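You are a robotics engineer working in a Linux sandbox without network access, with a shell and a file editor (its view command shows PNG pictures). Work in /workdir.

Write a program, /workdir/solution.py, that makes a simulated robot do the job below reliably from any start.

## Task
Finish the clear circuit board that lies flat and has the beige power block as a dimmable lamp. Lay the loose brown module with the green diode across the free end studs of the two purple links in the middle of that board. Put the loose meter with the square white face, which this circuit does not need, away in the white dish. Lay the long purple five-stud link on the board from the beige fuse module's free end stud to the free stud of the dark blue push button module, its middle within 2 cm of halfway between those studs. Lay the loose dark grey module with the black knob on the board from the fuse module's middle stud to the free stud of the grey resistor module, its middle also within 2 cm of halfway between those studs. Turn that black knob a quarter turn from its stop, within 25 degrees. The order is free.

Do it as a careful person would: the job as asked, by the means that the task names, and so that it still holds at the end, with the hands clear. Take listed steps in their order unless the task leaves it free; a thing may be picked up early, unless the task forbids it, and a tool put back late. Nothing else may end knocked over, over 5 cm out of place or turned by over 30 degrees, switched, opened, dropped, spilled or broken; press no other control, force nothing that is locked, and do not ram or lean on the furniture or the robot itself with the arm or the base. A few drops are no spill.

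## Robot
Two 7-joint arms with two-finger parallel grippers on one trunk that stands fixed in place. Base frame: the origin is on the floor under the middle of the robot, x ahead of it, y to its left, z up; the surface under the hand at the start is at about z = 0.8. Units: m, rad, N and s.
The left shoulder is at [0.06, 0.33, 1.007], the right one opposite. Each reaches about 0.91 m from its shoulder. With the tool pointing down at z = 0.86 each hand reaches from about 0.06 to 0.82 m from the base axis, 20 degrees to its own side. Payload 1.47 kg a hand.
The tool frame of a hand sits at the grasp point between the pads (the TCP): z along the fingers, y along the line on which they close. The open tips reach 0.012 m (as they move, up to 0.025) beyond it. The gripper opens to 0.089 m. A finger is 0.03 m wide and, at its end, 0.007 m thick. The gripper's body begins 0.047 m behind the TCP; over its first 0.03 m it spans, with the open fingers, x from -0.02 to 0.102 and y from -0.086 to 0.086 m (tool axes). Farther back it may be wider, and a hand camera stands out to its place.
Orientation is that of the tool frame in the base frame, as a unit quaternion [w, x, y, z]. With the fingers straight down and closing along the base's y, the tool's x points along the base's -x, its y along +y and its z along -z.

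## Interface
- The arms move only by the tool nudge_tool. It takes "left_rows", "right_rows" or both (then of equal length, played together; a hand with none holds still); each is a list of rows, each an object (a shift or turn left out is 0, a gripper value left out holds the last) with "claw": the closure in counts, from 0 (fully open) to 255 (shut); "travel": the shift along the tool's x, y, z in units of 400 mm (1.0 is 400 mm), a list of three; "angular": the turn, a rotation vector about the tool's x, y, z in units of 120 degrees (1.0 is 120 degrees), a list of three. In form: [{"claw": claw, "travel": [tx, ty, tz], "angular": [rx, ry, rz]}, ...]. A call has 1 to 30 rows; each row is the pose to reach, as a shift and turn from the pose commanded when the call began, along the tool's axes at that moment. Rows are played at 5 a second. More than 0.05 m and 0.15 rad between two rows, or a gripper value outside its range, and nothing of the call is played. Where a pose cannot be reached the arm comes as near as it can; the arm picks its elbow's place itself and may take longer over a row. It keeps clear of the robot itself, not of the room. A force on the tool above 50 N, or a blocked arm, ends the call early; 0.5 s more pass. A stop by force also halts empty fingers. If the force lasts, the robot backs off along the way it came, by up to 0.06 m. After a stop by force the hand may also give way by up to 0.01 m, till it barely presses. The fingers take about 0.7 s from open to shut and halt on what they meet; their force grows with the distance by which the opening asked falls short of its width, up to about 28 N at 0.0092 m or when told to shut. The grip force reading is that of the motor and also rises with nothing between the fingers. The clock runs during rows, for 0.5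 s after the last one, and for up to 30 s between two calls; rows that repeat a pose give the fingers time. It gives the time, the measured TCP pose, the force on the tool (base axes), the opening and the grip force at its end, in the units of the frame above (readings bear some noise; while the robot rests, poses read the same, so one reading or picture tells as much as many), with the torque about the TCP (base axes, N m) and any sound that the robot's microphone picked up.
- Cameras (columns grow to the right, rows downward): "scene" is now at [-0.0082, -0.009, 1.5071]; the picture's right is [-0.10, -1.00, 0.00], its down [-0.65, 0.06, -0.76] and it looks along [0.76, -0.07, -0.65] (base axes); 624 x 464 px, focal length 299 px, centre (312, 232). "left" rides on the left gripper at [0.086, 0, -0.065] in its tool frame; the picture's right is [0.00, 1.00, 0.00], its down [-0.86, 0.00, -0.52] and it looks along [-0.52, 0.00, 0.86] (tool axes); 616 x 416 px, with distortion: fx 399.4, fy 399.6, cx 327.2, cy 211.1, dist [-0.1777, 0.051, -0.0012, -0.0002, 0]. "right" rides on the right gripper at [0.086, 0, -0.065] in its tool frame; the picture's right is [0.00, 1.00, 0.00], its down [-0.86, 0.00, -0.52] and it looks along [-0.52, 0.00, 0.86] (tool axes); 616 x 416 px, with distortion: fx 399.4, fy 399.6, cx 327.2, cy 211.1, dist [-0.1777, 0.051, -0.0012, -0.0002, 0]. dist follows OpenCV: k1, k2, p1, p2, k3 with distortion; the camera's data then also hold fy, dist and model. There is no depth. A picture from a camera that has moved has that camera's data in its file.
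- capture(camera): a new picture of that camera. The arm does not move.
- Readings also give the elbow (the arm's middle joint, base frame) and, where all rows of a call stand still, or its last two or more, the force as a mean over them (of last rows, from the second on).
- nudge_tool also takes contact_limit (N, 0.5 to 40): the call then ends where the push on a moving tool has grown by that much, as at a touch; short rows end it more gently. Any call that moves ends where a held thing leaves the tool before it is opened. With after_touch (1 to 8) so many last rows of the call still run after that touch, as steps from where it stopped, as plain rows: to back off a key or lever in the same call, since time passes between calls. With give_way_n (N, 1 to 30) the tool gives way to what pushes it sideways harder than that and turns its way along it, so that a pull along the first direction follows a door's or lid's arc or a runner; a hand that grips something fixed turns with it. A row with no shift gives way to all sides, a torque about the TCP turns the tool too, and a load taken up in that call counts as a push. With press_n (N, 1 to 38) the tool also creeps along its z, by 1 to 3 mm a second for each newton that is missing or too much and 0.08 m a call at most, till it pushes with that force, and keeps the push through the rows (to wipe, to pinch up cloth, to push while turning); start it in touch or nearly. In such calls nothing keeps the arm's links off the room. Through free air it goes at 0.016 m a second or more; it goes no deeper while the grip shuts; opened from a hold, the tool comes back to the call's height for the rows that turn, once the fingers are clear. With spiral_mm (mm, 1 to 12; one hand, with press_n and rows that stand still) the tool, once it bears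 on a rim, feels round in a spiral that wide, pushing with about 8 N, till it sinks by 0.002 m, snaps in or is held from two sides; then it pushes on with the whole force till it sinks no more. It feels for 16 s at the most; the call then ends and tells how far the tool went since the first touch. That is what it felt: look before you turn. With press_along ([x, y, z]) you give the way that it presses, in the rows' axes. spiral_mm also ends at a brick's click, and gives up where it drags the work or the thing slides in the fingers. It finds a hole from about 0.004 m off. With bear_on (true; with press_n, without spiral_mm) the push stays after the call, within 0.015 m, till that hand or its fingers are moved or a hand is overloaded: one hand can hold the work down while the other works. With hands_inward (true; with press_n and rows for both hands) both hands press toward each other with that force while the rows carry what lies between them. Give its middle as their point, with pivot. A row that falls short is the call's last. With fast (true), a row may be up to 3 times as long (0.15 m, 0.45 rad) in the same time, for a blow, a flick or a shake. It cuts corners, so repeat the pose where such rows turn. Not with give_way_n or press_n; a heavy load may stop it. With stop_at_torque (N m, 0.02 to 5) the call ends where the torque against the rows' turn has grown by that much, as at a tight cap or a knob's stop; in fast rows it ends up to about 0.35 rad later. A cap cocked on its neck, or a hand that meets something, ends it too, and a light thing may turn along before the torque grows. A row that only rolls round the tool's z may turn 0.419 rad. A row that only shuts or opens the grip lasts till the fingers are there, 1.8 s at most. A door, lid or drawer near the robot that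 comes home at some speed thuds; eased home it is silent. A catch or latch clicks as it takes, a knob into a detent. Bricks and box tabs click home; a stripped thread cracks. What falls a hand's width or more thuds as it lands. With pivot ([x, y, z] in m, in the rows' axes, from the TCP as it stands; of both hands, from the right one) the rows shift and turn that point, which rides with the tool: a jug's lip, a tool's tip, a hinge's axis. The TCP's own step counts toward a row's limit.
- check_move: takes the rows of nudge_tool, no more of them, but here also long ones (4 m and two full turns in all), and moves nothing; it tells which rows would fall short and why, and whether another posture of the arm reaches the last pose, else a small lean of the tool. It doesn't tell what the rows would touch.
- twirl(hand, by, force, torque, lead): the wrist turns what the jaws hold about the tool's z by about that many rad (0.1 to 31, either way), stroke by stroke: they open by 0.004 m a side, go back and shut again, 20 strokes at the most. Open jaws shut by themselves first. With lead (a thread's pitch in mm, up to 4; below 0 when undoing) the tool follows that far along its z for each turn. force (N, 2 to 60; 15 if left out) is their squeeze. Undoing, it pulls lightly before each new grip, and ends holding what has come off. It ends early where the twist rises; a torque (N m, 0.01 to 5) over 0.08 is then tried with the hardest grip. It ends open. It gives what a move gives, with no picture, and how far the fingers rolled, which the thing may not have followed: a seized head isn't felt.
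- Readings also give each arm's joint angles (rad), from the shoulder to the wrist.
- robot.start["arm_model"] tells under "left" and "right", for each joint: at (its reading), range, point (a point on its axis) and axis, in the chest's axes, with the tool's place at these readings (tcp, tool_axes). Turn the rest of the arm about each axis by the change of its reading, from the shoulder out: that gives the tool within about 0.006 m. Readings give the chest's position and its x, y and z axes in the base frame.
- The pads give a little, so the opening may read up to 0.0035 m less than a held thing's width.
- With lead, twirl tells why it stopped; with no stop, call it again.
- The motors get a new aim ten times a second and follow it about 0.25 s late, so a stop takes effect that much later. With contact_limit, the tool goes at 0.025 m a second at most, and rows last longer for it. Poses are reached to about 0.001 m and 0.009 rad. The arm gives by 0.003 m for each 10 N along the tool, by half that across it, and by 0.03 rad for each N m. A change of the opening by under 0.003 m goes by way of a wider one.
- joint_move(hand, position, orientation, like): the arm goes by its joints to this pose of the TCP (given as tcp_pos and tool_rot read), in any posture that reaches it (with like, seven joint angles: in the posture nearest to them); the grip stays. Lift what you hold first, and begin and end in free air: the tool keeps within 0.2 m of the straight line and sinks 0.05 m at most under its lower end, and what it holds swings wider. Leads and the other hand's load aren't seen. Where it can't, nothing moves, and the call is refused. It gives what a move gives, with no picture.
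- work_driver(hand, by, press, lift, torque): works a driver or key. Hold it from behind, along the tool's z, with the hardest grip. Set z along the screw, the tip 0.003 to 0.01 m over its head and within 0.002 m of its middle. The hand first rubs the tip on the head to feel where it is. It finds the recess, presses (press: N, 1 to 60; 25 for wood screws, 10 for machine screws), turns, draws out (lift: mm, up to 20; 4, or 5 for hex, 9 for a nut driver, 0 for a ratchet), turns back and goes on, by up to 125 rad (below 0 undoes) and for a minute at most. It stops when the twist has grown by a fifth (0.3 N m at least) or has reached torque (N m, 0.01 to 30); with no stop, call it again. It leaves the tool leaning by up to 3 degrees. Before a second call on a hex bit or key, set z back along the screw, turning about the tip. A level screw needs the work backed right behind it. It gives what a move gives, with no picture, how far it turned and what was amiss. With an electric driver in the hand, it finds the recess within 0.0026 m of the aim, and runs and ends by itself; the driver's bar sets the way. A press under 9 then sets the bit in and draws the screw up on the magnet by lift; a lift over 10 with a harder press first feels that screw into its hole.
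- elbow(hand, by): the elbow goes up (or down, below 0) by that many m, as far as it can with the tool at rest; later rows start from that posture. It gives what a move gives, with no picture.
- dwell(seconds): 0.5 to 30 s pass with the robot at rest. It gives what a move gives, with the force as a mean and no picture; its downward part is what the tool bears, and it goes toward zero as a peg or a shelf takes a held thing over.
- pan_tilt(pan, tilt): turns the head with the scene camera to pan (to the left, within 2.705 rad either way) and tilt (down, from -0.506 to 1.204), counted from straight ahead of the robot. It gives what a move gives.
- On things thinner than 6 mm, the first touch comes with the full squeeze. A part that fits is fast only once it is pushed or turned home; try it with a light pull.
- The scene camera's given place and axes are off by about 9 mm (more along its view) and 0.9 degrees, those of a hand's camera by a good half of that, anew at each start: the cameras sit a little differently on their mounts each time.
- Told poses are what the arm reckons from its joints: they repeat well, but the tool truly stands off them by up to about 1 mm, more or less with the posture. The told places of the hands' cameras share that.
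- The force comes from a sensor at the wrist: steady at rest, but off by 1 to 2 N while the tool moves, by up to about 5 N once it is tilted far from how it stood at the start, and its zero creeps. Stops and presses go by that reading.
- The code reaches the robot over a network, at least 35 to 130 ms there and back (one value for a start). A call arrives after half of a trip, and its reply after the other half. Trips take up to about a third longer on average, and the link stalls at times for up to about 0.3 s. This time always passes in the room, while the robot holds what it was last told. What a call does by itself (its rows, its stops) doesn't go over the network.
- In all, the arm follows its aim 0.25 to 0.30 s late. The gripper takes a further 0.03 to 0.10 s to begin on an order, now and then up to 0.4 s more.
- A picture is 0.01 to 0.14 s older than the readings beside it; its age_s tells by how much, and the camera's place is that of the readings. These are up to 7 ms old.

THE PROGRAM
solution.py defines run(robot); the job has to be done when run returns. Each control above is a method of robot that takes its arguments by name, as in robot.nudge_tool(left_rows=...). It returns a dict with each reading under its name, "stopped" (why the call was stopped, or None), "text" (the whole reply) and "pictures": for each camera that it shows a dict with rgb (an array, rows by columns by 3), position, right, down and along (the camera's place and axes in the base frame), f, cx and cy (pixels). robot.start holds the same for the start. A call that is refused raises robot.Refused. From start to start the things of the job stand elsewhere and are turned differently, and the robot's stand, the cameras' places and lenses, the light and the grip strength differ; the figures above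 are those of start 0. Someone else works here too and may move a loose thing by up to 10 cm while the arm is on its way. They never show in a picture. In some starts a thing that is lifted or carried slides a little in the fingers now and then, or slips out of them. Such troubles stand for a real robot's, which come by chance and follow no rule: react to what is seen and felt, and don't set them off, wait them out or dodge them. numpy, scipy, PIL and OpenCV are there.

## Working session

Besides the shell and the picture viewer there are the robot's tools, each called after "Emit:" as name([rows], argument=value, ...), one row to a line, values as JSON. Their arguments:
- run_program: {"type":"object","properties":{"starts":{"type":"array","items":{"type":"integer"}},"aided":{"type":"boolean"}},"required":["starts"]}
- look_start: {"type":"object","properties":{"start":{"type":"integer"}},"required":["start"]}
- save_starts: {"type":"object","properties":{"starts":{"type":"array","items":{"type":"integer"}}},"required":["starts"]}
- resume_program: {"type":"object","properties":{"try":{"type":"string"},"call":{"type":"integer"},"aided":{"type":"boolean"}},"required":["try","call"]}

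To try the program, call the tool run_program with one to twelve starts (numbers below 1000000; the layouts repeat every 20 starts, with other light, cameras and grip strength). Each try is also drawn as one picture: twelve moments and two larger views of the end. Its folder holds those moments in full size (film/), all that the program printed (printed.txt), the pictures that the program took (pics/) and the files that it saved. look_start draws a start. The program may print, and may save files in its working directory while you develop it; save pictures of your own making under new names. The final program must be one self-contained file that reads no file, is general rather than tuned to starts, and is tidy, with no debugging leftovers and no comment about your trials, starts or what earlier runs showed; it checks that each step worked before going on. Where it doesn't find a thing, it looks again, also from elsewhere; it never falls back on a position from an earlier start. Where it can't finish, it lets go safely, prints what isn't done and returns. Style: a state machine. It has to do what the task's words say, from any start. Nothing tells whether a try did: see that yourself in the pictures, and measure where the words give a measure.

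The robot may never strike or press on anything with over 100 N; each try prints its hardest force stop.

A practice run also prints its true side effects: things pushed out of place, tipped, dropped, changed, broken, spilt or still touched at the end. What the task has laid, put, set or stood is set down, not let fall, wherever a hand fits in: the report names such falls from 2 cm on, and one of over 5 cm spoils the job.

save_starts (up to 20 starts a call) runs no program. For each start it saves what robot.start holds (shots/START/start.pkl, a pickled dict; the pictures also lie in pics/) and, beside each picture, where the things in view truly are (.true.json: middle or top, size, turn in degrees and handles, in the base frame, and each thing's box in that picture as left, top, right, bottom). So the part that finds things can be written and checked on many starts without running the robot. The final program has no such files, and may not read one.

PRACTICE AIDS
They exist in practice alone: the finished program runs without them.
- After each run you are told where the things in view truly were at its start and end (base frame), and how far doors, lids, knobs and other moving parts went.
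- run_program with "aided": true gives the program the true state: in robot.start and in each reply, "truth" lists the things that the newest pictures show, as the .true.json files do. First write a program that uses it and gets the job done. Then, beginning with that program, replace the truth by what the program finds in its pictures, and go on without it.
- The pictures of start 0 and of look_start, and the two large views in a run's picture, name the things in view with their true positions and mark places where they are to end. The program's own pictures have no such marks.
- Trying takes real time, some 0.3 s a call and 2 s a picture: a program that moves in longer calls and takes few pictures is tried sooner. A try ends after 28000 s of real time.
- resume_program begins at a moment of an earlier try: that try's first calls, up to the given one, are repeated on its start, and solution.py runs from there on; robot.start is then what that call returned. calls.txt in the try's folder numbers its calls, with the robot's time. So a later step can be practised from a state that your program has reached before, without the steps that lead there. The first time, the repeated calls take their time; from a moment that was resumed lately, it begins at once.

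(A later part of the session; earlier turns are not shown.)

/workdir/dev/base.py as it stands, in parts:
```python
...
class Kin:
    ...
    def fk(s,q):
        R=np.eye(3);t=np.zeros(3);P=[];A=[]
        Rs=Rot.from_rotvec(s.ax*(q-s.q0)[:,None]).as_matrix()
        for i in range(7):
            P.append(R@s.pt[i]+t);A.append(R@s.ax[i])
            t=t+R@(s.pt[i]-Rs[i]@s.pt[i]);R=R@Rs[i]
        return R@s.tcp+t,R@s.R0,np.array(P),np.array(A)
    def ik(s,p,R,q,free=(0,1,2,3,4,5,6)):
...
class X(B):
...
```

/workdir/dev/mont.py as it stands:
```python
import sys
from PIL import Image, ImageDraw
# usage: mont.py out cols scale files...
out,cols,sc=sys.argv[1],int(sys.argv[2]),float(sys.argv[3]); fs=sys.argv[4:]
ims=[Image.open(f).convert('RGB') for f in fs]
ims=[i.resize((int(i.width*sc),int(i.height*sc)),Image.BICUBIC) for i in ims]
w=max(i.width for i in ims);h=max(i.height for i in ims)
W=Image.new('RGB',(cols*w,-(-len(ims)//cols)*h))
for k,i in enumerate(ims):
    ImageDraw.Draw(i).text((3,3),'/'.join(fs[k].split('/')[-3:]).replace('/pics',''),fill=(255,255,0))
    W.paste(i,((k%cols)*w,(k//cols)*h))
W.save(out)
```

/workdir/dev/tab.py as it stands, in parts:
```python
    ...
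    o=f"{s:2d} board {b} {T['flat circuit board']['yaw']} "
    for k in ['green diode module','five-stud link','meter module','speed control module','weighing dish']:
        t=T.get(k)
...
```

```bash
cd /workdir; head -75 runs/006_start17/printed.txt | sed -e "s/ pics \[\]//; s/ gf.* q / q /; s/the force on the tool changed.*//; s/speed control //" | cut -c1-260; ls runs/006_start17/pics/*.png | xargs -n1 basename | tr '\n' ' '
```

```text
t=2.0 go left [0.4  0.35 1.1 ] err [-0.6  0.7  0.2] rot 0.1 w 0.0887 q [0.749, -0.585, -0.572, 2.087, -0.302, 1.56, -2.883] el [-0.012, 0.436, 1.276] stop None
jm [ 0.644 -0.011  0.     2.195  0.     0.957  0.644] 1e-05 6.6 [0.667, -0.01, -0.023, 2.196, -0.002, 0.956, 0.648] [0.4202, -0.0603, 0.9201] None
       module [0.42, -0.06, 0.806] 0.0 0 [0.8, 0.812] 
t=8.2 go right [ 0.42  -0.06   0.865] err [-0.1  0.1 -0.3] rot 0.4 w 0.0405 q [0.661, 0.075, -0.017, 2.269, 0.0, 0.794, 0.639] el [0.1191, -0.285, 1.2951] stop None
       module [0.42, -0.06, 0.806] 0.0 0 [0.8, 0.812] 
t=10.3 go right [ 0.42  -0.06   0.841] err [-0.6  0.4  0.1] rot 0.3 w 0.0304 q [0.611, 0.124, 0.035, 2.285, -0.009, 0.738, -0.134] el [0.1308, -0.2778, 1.291] stop None
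       module [0.42, -0.06, 0.806] 0.0 0 [0.8, 0.812] 
       speed knob [0.42, -0.06, 0.821]    0.0
claw 255 11.9 0.0139 21.6 [0.0, 0.1, -0.2] None
       module [0.42, -0.06, 0.806] 0.0 0 [0.8, 0.812] 
       speed knob [0.42, -0.06, 0.821]    -0.0
['t: 17.0', "right joints allow a turn about the tool's z of: [1.571, -4.538]"]
[0.4199, -0.0595, 0.841] [0.0, -0.1, 3.0] [-0.04, 0.01, 0.0]
       module [0.421, -0.06, 0.806] -2.0 0 [0.8, 0.812] 
       speed knob [0.421, -0.06, 0.821]    88.8
claw 169 18.2 0.0299 0.1 [0.1, 0.0, -0.3] None
       module [0.42, -0.061, 0.806] -2.0 0 [0.8, 0.812] 
       speed knob [0.42, -0.061, 0.821]    88.8
t=20.4 go right [ 0.42 -0.06  0.88] err [-0.5  0.3  0.2] rot 0.3 w 0.0299 q [0.651, 0.049, -0.003, 2.25, -0.007, 0.843, 0.653] el [0.113, -0.2899, 1.297] stop None
       module [0.42, -0.061, 0.806] -2.0 0 [0.8, 0.812] 
       speed knob [0.42, -0.061, 0.821]    88.8
t=22.7 go right [ 0.42  -0.06   0.841] err [-0.1 -0.1 -0.6] rot 0.3 w 0.0299 q [0.672, 0.126, -0.03, 2.286, 0.007, 0.733, 1.421] el [0.13, -0.2761, 1.2909] stop None
       module [0.42, -0.061, 0.806] -2.0 0 [0.8, 0.812] 
       speed knob [0.42, -0.061, 0.821]    88.8
claw 255 24.1 0.0139 22.0 [-0.3, -0.1, 0.3] None
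       module [0.42, -0.061, 0.806] -2.0 0 [0.8, 0.812] 
       speed knob [0.42, -0.061, 0.821]    88.8
['t: 29.2', "right joints allow a turn about the tool's z of: [3.142, -2.967]"]
[0.4209, -0.0596, 0.8408] [-1.1, -0.2, 5.2] [-0.05, -0.05, -0.04]
       module [0.421, -0.06, 0.806] -1.0 0 [0.8, 0.812] 
       speed knob [0.421, -0.06, 0.821]    -0.0
claw 169 30.8 0.0304 0.1 [0.0, -0.1, 0.2] None
       module [0.421, -0.06, 0.806] -1.0 0 [0.8, 0.812] 
       speed knob [0.421, -0.06, 0.821]    0.0
t=33.0 go right [ 0.42 -0.06  0.88] err [-0.7 -0.7 -2.8] rot 0.2 w 0.0304 q [0.574, 0.051, 0.068, 2.257, -0.002, 0.833, 0.644] el [0.1149, -0.2901, 1.297] stop None
       module [0.421, -0.06, 0.806] -1.0 0 [0.8, 0.812] 
       speed knob [0.421, -0.06, 0.821]    0.0
t=35.3 go right [ 0.42  -0.06   0.841] err [-0.4 -0.4 -0.6] rot 0.5 w 0.0304 q [0.532, 0.127, 0.112, 2.285, -0.019, 0.737, -0.129] el [0.134, -0.2801, 1.291] stop None
       module [0.421, -0.06, 0.806] -1.0 0 [0.8, 0.812] 
       speed knob [0.421, -0.06, 0.821]    0.0
claw 255 36.7 0.0139 21.6 [0.0, -0.1, 0.2] None
       module [0.421, -0.06, 0.806] -1.0 0 [0.8, 0.812] 
       speed knob [0.421, -0.06, 0.821]    -0.0
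['t: 41.9', "right joints allow a turn about the tool's z of: [1.571, -4.538]"]
[0.4208, -0.0585, 0.8405] [-2.2, -0.9, 9.0] [0.01, -0.02, -0.01]
       module [0.422, -0.06, 0.806] -1.0 0 [0.8, 0.812] 
       speed knob [0.422, -0.06, 0.821]    90.0
claw 169 43.8 0.0304 0.0 [0.0, -0.1, -0.3] None
       module [0.422, -0.06, 0.806] -1.0 0 [0.8, 0.812] 
       speed knob [0.422, -0.06, 0.821]    90.1
t=46.0 go right [ 0.42 -0.06  0.88] err [-0.7 -0.4 -4.6] rot 0.3 w 0.0304 q [0.583, 0.056, 0.061, 2.257, -0.007, 0.831, 0.646] el [0.1159, -0.289, 1.297] stop None
       module [0.422, -0.06, 0.806] -1.0 0 [0.8, 0.812] 
       speed knob [0.422, -0.06, 0.821]    90.1
t=47.8 go right [ 0.39 -0.06  0.87] err [ 0.2 -1.1 -0.2] rot 0.4 w 0.0887 q [0.525, -0.148, 0.23, 2.623, -0.93, 0.417, 1.583] el [0.06, -0.316, 1.3041] stop None
       module [0.422, -0.06, 0.806] -1.0 0 [0.8, 0.812] 
       speed knob [0.422, -0.06, 0.821]    90.1
t=48.7 go right [ 0.36 -0.06  0.86] err [-0.4  0.   0.4] rot 0.4 w 0.0887 q [0.545, -0.192, 0.274, 2.691, -0.965, 0.415, 1.674] el [0.047, -0.3209, 1.3041] stop None
       module [0.422, -0.06, 0.806] -1.0 0 [0.8, 0.812] 
       speed knob [0.422, -0.06, 0.821]    90.1
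t=52.1 go right [ 0.42 -0.06  0.86] err [ 0.5  0.3 -0.2] rot 0.5 w 0.0887 q [0.459, 0.091, 0.185, 2.267, -0.017, 0.789, 2.232] el [0.1259, -0.287, 1.294] stop None
       module [0.422, -0.06, 0.806] -1.0 0 [0.8, 0.812] 
       speed knob [0.422, -0.06, 0.821]    90.1
t=55.4 go right [ 0.42 -0.06  0.96] err [-0.7 -0.2  0. ] rot 0.6 w 0.0887 q [0.442, -0.063, 0.201, 2.133, 0.01, 1.066, 0.628] el [0.0851, -0.306, 1.3032] stop None
       module [0.422, -0.06, 0.806] -1.0 0 [0.8, 0.812] 
       speed knob [0.422, -0.06, 0.821]    90.1
jm [0.272 0.706 0.    1.17  0.    1.265 1.842] 0.0 57.9 [0.284, 0.703, -0.021, 1.175, 0.012, 1.26, 1.841] [0.6921, -0.154, 0.9202] None
       meter module [0.692, -0.154, 0.809] -90.0 0 [0.8, 0.819] 
t=59.4 go right [ 0.692 -0.154  0.865] err [-0.5 -0.1 -0.2] rot 0.6 w 0.06 q [0.286, 0.747, -0.021, 1.26, 0.016, 1.14, 1.826] el [0.2879, -0.264, 1.186] stop None
       meter module [0.673, -0.217, 0.809] -91.0 0 [0.8, 0.819] 
t=61.0 go right [ 0.673 -0.217  0.865] err [ 0.  -0.1 -0.3] rot 0.3 w 0.06 q [0.216, 0.613, -0.045, 1.487, 0.03, 1.038, 1.759] el [0.267, -0.2869, 1.2168] stop None
       meter module [0.673, -0.217, 0.809] -91.0 0 [0.8, 0.819] 
t=65.3 go right [ 0.593 -0.217  0.865] err [-3.1 23.8 -3.6] rot 1.4 w 0.06 q [0.26, 0.202, -0.051, 2.314, -0.705, 0.148, 0.902] el [0.167, -0.3041, 1.2841] stop stopped in row 14 (right hand): the arm was blocked; the commanded pose is now the measured one
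       meter module [0.673, -0.217, 0.809] -91.0 0 [0.8, 0.819] 
t=66.5 go right [ 0.676  -0.217   0.8683] err [-57.8  15.4  -4.1] rot 1.1 w 0.06 q [0.197, 0.262, -0.005, 2.231, -0.609, 0.166, 0.787] el [0.1841, -0.3061, 1.277] stop stopped in row 3 (right hand): the arm was blocked; the commanded pose is now the measured o
       meter module [0.673, -0.217, 0.809] -91.0 0 [0.8, 0.819] 
000_left.png 000_right.png 000_scene.png 002_scene.png 004_right.png 007_right.png 009_right.png 011_right.png 014_right.png 016_right.png 018_right.png 021_right.png 023_right.png 026_right.png 028_right.png 030_right.png 033_right.png 035_right.png 038_right.png 040_right.png 042_right.png 045_right.png 047_right.png 049_right.png 052_right.png 053_scene.png 055_right.png 057_right.png 060_right.png 062_right.png 065_right.png 067_right.png 069_right.png 072_right.png 074_right.png 
```

View /workdir/runs/006_start17/film.png

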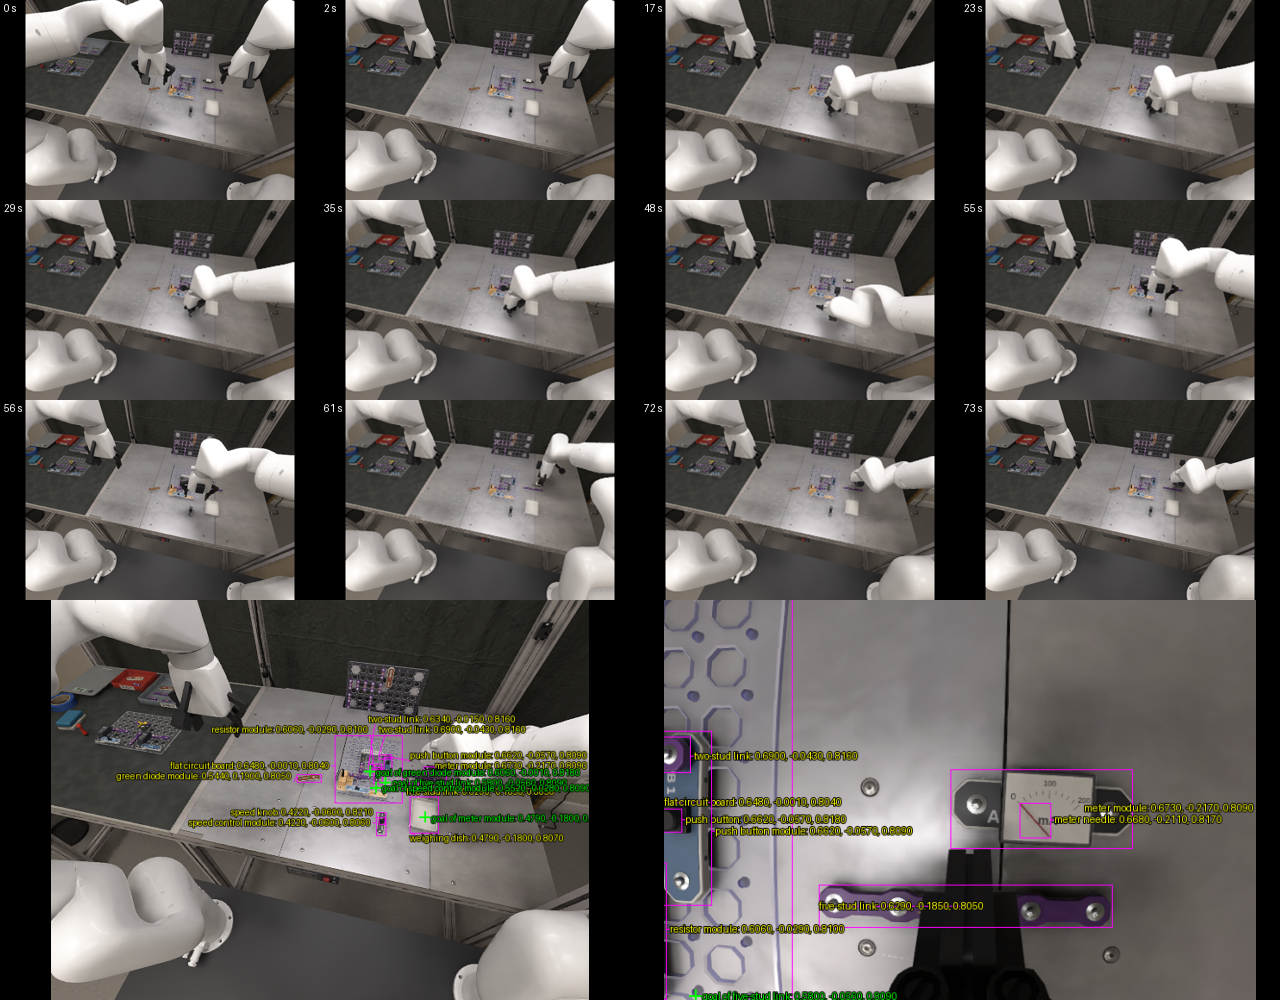

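```bash
cd /workdir; cat > dev/cam.py <<'E'
import numpy as np, json, cv2
from PIL import Image
def load(f):
    f=f.replace('.png','')
    c=json.load(open(f+'.json')); c['rgb']=np.array(Image.open(f+'.png').convert('RGB')); return c
def proj(c,P):
    R=np.array([c['right'],c['down'],c['along']]); X=(np.asarray(P)-c['position'])@R.T
    x,y=X[...,0]/X[...,2],X[...,1]/X[...,2]
    if 'dist' in c:
        k1,k2,p1,p2,k3=c['dist']; r=x*x+y*y; g=1+k1*r+k2*r*r
        x,y=x*g+2*p1*x*y+p2*(r+2*x*x),y*g+p1*(r+2*y*y)+2*p2*x*y
    return np.stack([c['f']*x+c['cx'],c.get('fy',c['f'])*y+c['cy']],-1)
def top(c,x0,x1,y0,y1,z,res):
    xs=np.arange(x1,x0,-res); ys=np.arange(y1,y0,-res)
    Y,Xx=np.meshgrid(ys,xs); uv=proj(c,np.stack([Xx,Y,np.full_like(Y,z)],-1)).astype(np.float32)
    return cv2.remap(c['rgb'],uv[...,0],uv[...,1],cv2.INTER_CUBIC)
def truth(s):
    import glob
    T={}
    for f in glob.glob(f'/workdir/shots/{s}/pics/*.true.json'):
        for t in json.load(open(f))['things']:
            T[t['name']+('_top' if 'top' in t else '')]=t
    return T
E
cat > dev/t1.py <<'E'
from cam import *
ims=[]
for s in [4,7,15,2,6,11]:
    b=truth(s)['flat circuit board']['centre']; c=load(f'/workdir/shots/{s}/pics/000_scene')
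    im=top(c,b[0]-.6,b[0]+.5,b[1]-.7,b[1]+.5,.8,.002)
    for k in range(0,600,50):
        im[:,k]=im[:,k]//2+np.array([0,100,0],np.uint8)
        if k<550: im[k]=im[k]//2+np.array([0,100,0],np.uint8)
    ims.append(im[:550,:600])
Image.fromarray(np.vstack([np.hstack(ims[:3]),np.hstack(ims[3:])])).save('/workdir/dev/a.png')
E
cd dev; python3 t1.py; cd ..; python3 dev/mont.py dev/b.png 3 1 shots/{6,7,13,15,16,17,18,12,14}/pics/000_scene.png
```

```text
(no output)
```

View /workdir/dev/a.png

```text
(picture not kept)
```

View /workdir/dev/b.png

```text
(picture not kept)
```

```bash
cd /workdir; ls dev runs; cat > dev/t1.py <<'E'
from cam import *
# cylindrical panorama about the vertical: vertical lines stay vertical
def pano(c,a0=-20,a1=-85,res=.1):
    az=np.radians(np.arange(a0,a1,-res)); el=np.radians(np.arange(0,-78,-res*1.5))
    A,E=np.meshgrid(az,el); P=np.array(c['position'])+np.stack([np.cos(A)*np.cos(E),np.sin(A)*np.cos(E),np.sin(E)],-1)
    uv=proj(c,P).astype(np.float32); return cv2.remap(c['rgb'],uv[...,0],uv[...,1],cv2.INTER_CUBIC)
ims=[]
for s,f in [(0,'runs/002_start0/pics/039_scene'),(0,'runs/002_start0/pics/041_scene'),(4,'shots/4/pics/000_scene'),(3,'shots/3/pics/000_scene'),(6,'shots/6/pics/000_scene'),(10,'shots/10/pics/000_scene')]:
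    b=truth(s)['flat circuit board']['centre']; c=load('/workdir/'+f); im=pano(c); print(s,b,c['position'])
    for k in range(0,650,50): im[:12,k]=[0,255,0]
    ims.append(im)
Image.fromarray(np.vstack([np.hstack(ims[:3]),np.hstack(ims[3:])])).save('/workdir/dev/a.png')
E
cd dev; python3 t1.py
```

```text
dev:
a.png
b.png
base.py
cam.py
m_hand.png
m_scene0.png
m_scene1.png
mont.py
t1.py
tab.py

runs:
002_start0
003_start5
004_start5
005_start17
006_start17
0 [0.698, -0.051, 0.804] [-0.0337, -0.0578, 1.4987]
0 [0.698, -0.051, 0.804] [-0.0664, -0.0923, 1.5175]
4 [0.798, -0.051, 0.804] [-0.0174, -0.0336, 1.5011]
3 [0.698, -0.051, 0.804] [-0.0199, -0.0231, 1.4923]
6 [0.748, 0.049, 0.804] [-0.0078, -0.0125, 1.5084]
10 [0.648, -0.051, 0.804] [-0.03, -0.0283, 1.4828]
```

View /workdir/dev/a.png

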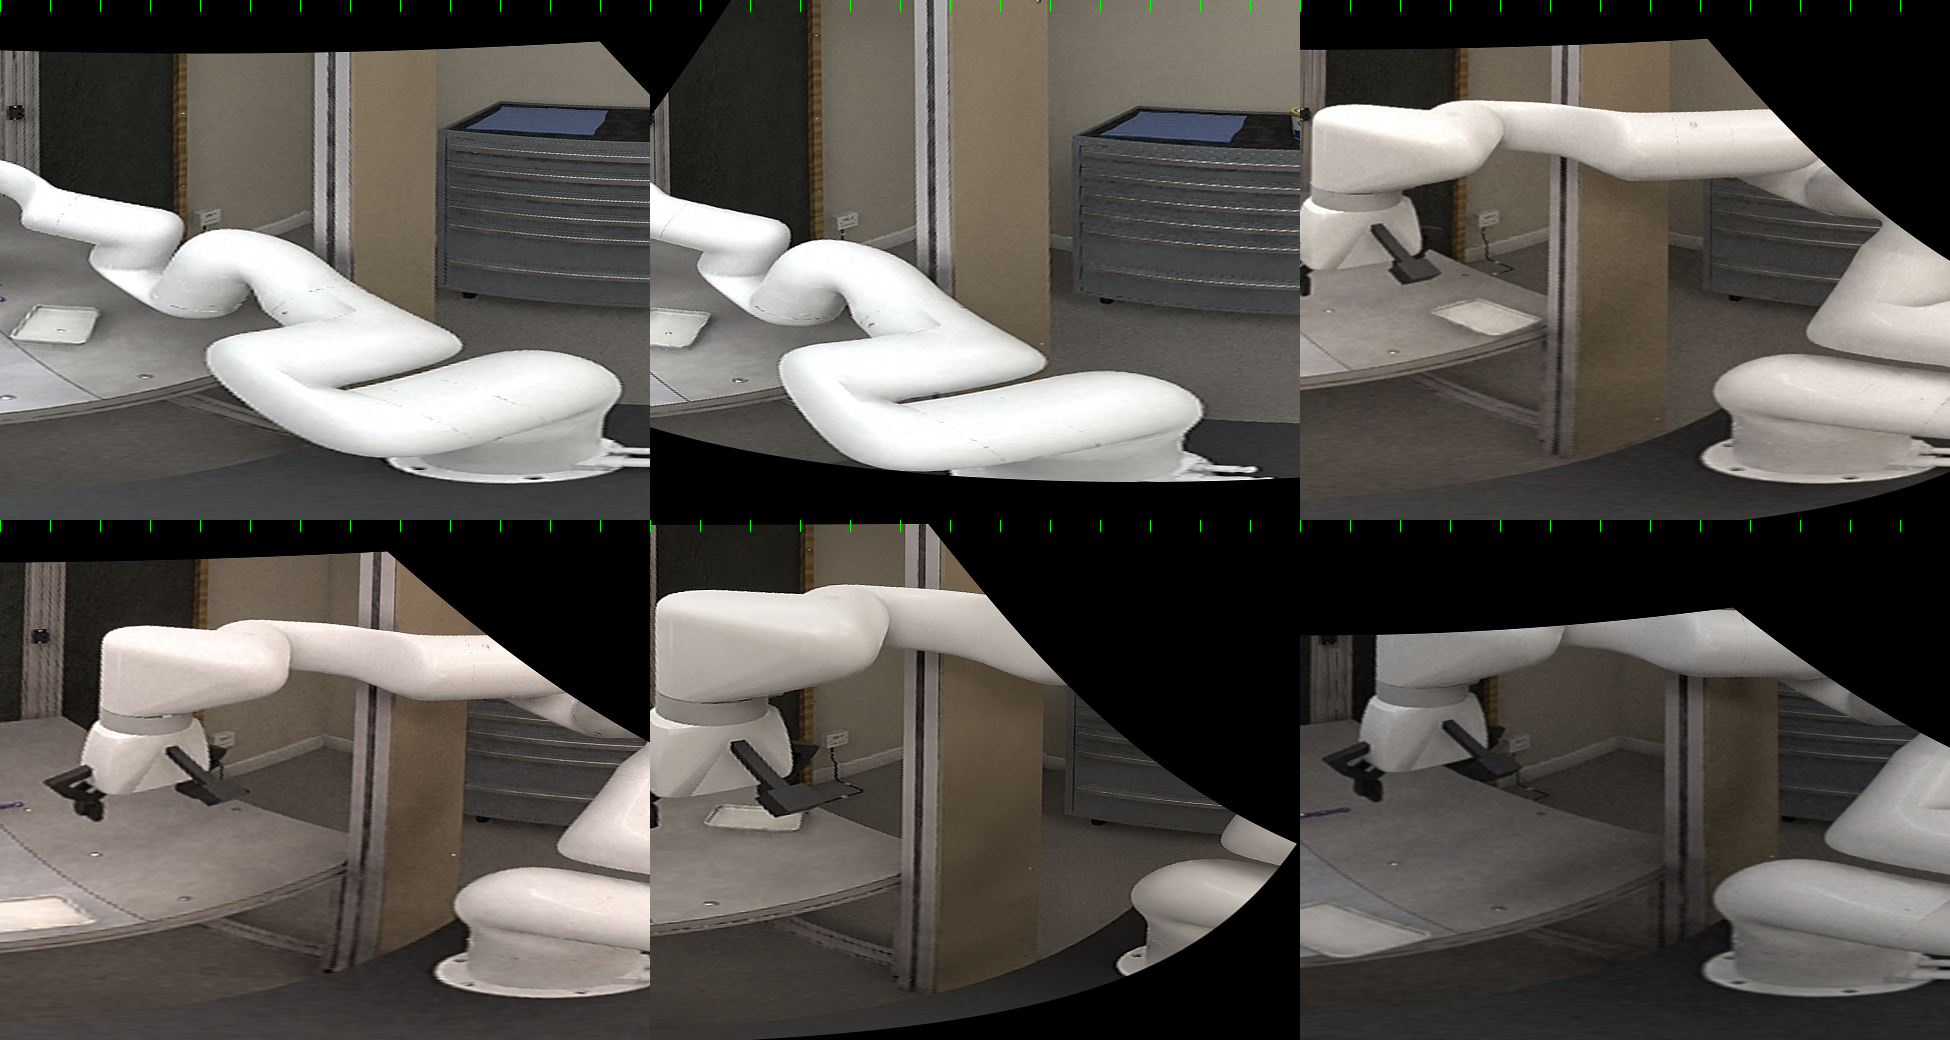

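```bash
cd /workdir; cat > dev/t2.py <<'E'
from cam import *
from base import *
import re
def balls(K,q,side):
    p,R,P,A=K.fk(np.array(q))
    S,U,E,W,F=P[1],P[2],P[3],P[4],P[6]
    n=np.cross(E-S,W-E); n/=-np.linalg.norm(n)*side      # outward when elbow up (right arm)
    a=A[4]*np.sign(A[4]@(W-E)); G=W-a*(a@(W-E))
    m=A[5]*np.sign(A[3]@n)
    out=[(S+(U-S)*.55,.055),(S+(U-S)*.75,.055),(E,.055),(E+.04*n,.055),(E+.085*n,.055),
      ((E+G)/2+.07*n+.045*a,.055),(G+.10*a+.03*n,.055),(G+.16*a,.048),(G+.22*a,.048),(G+.28*a-.025*m,.045),(W-.03*m,.045),(W+.04*m,.045),
      ((W+F)/2-.045*R[:,2]+.04*m,.045),(F-.1*R[:,2],.045),(F-.05*R[:,2],.045),(F,.042),(F+.05*R[:,2],.05),(p+R@[.086,0,-.075],.025)]
    return out
ims=[]
for s,f,q in [(0,'runs/002_start0/pics/039_scene',[-0.389, 1.459, 1.77, 1.126, -1.531, 1.834, -2.412]),(4,'shots/4/pics/000_scene',None),(3,'shots/3/pics/000_scene',None),(1,'shots/1/pics/000_scene',None),(17,'runs/005_start17/pics/110_scene',[0.108, 0.756, 0.248, 1.257, -0.187, 1.152, 0.368]),(5,'runs/003_start5/pics/030_scene','log')]:
    st=pickle.load(open(f'/workdir/shots/{s}/start.pkl','rb')); c=load('/workdir/'+f); im=c['rgb'].copy()
    if q=='log':
        l=[l for l in open('/workdir/runs/003_start5/printed.txt') if l.startswith('t=23.6')][0]; q=eval(re.search(r' q (\[.*?\])',l).group(1))
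    for h in ['right']+(['left'] if q is None else []):
        K=Kin(st,h)
        for P,r in balls(K,q or st[h+'_joint angles'],1 if h=='right' else -1):
            d=P-c['position']; 
            if d@c['along']<.1: continue
            u=np.cross(d,[0,0,1]);u/=np.linalg.norm(u);v=np.cross(d,u);v/=np.linalg.norm(v)
            t=np.linspace(0,6.283,30)[:,None]
            cv2.polylines(im,[proj(c,P+r*(np.cos(t)*u+np.sin(t)*v)).round().astype(np.int32)],True,(255,0,0),1)
    ims.append(im)
Image.fromarray(np.vstack([np.hstack(ims[:3]),np.hstack(ims[3:])])).save('/workdir/dev/a.png')
# elbow drift
for run,s in [('005_start17',17),('003_start5',5),('006_start17',17)]:
    st=pickle.load(open(f'/workdir/shots/{s}/start.pkl','rb')); last={h:st[h+'_joint angles'] for h in('left','right')}
    for l in open(f'/workdir/runs/{run}/printed.txt'):
        if l.startswith('jm'): last={}
        m=re.match(r't=\S+ go (\w+).* q (\[.*?\])',l)
        if not m: continue
        h=m.group(1); q1=np.array(eval(m.group(2))); K=Kin(st,h)
        if h in last and np.abs(q1-last[h]).max()>.4:
            q=np.array(last[h]); p0,R0,_,_=K.fk(q); p1,R1,P1,_=K.fk(q1); w=Rot.from_matrix(R0.T@R1).as_rotvec()
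            for t in np.linspace(0,1,20): q,e=K.ik(p0+(p1-p0)*t,R0@Rot.from_rotvec(w*t).as_matrix(),q)
            print(h,np.round(last[h],2),np.round(q1,2),np.round(q-q1,2),np.round((K.fk(q)[2][3]-P1[3])*1000))
        last[h]=q1
E
cd dev; python3 t2.py
```

```text
left [ 0.92 -0.41 -0.28  2.1  -0.11  1.44 -2.47] [ 0.75 -0.58 -0.57  2.09 -0.3   1.56 -2.88] [ 0.01 -0.   -0.01 -0.   -0.01  0.    0.01] [ 1.  2. -1.]
right [ 0.66  0.08 -0.02  2.26  0.    0.8   0.64] [ 0.61  0.12  0.03  2.29 -0.01  0.73 -0.13] [ 0.01 -0.   -0.01 -0.    0.    0.   -0.  ] [-0.  0.  0.]
right [ 0.61  0.12  0.03  2.29 -0.01  0.73 -0.13] [ 0.64  0.12  0.    2.29 -0.    0.73  0.38] [ 0.01 -0.   -0.01  0.    0.   -0.   -0.  ] [-0.  0.  0.]
right [ 0.64  0.12  0.    2.29 -0.    0.73  0.38] [ 0.66  0.13 -0.02  2.29  0.01  0.73  0.9 ] [ 0.01  0.   -0.01 -0.    0.    0.   -0.  ] [-0.  0. -0.]
right [ 0.66  0.13 -0.02  2.29  0.01  0.73  0.9 ] [ 0.69  0.12 -0.05  2.29  0.01  0.73  1.42] [ 0.01  0.   -0.01 -0.    0.    0.   -0.  ] [-0.  0. -0.]
right [ 0.69  0.12 -0.05  2.29  0.01  0.73  1.42] [ 0.65  0.04 -0.    2.25 -0.    0.84  0.64] [ 0.01 -0.   -0.01  0.    0.   -0.   -0.  ] [-0.  0.  0.]
right [ 0.64  0.08  0.01  2.27 -0.01  0.78  1.87] [ 0.45  0.46  0.12  1.74 -0.06  0.94  0.58] [ 0. -0. -0.  0.  0. -0. -0.] [-0.  0.  0.]
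right [ 0.28  0.74 -0.01  1.27  0.    1.13  1.84] [ 0.11  0.76  0.25  1.26 -0.19  1.15  0.37] [-0.01  0.    0.02 -0.   -0.01  0.    0.01] [ 1. -2. -0.]
right [ 0.74  0.07 -0.09  2.27  0.01  0.81  0.64] [ 0.58  0.44 -0.03  1.73  0.01  0.97  0.54] [ 0.07  0.   -0.08 -0.    0.04  0.   -0.03] [-4.  7. -0.]
right [ 0.24  0.42 -0.02  1.76  0.02  0.97  1.78] [ 0.26  0.49  0.28  1.68 -0.16  0.99  0.59] [-0.01  0.    0.01  0.   -0.01  0.    0.  ] [ 0. -1. -0.]
right [ 0.26  0.44  0.28  1.59 -0.13  1.13  0.57] [ 0.01 -0.08  0.16  2.09  0.02  1.13  0.17] [-0. -0.  0.  0.  0.  0. -0.] [-0.  0. -0.]
left [ 0.3   0.28  0.02  1.95 -0.01  0.9  -2.28] [ 0.76  0.69 -0.31  1.36  0.22  1.13  0.42] [-0. -0.  0.  0. -0. -0.  0.] [0. 0. 0.]
left [ 0.92 -0.41 -0.28  2.1  -0.11  1.44 -2.47] [ 0.75 -0.58 -0.57  2.09 -0.3   1.56 -2.88] [ 0.01 -0.   -0.01 -0.   -0.01  0.    0.01] [ 1.  2. -1.]
right [ 0.66  0.08 -0.02  2.27  0.    0.79  0.64] [ 0.61  0.12  0.04  2.28 -0.01  0.74 -0.13] [ 0.01 -0.   -0.01  0.    0.    0.   -0.  ] [-0.  0.  0.]
right [ 0.61  0.12  0.04  2.28 -0.01  0.74 -0.13] [ 0.65  0.05 -0.    2.25 -0.01  0.84  0.65] [-0. -0.  0.  0. -0. -0. -0.] [ 0. -0.  0.]
right [ 0.65  0.05 -0.    2.25 -0.01  0.84  0.65] [ 0.67  0.13 -0.03  2.29  0.01  0.73  1.42] [ 0.01  0.   -0.01  0.    0.    0.   -0.  ] [-0.  0. -0.]
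right [ 0.67  0.13 -0.03  2.29  0.01  0.73  1.42] [ 0.57  0.05  0.07  2.26 -0.    0.83  0.64] [ 0.06 -0.   -0.06  0.    0.   -0.   -0.  ] [-1.  1.  0.]
right [ 0.57  0.05  0.07  2.26 -0.    0.83  0.64] [ 0.53  0.13  0.11  2.28 -0.02  0.74 -0.13] [ 0.01 -0.   -0.01  0.    0.   -0.   -0.  ] [-0.  0.  0.]
right [ 0.53  0.13  0.11  2.28 -0.02  0.74 -0.13] [ 0.58  0.06  0.06  2.26 -0.01  0.83  0.65] [-0.01  0.    0.01  0.   -0.   -0.    0.  ] [ 0. -0.  0.]
right [ 0.58  0.06  0.06  2.26 -0.01  0.83  0.65] [ 0.52 -0.15  0.23  2.62 -0.93  0.42  1.58] [ 0.  0. -0. -0. -0.  0.  0.] [ 0. -0.  0.]
right [ 0.55 -0.19  0.27  2.69 -0.96  0.42  1.67] [ 0.46  0.09  0.18  2.27 -0.02  0.79  2.23] [ 0.01 -0.   -0.01  0.    0.   -0.   -0.  ] [-0.  0.  0.]
right [ 0.46  0.09  0.18  2.27 -0.02  0.79  2.23] [ 0.44 -0.06  0.2   2.13  0.01  1.07  0.63] [ 0.01 -0.   -0.01  0.   -0.   -0.    0.  ] [ 0. -0.  0.]
right [ 0.22  0.61 -0.04  1.49  0.03  1.04  1.76] [ 0.26  0.2  -0.05  2.31 -0.7   0.15  0.9 ] [-0.01  0.    0.01 -0.   -0.01  0.    0.01] [ 0. -1. -0.]
```

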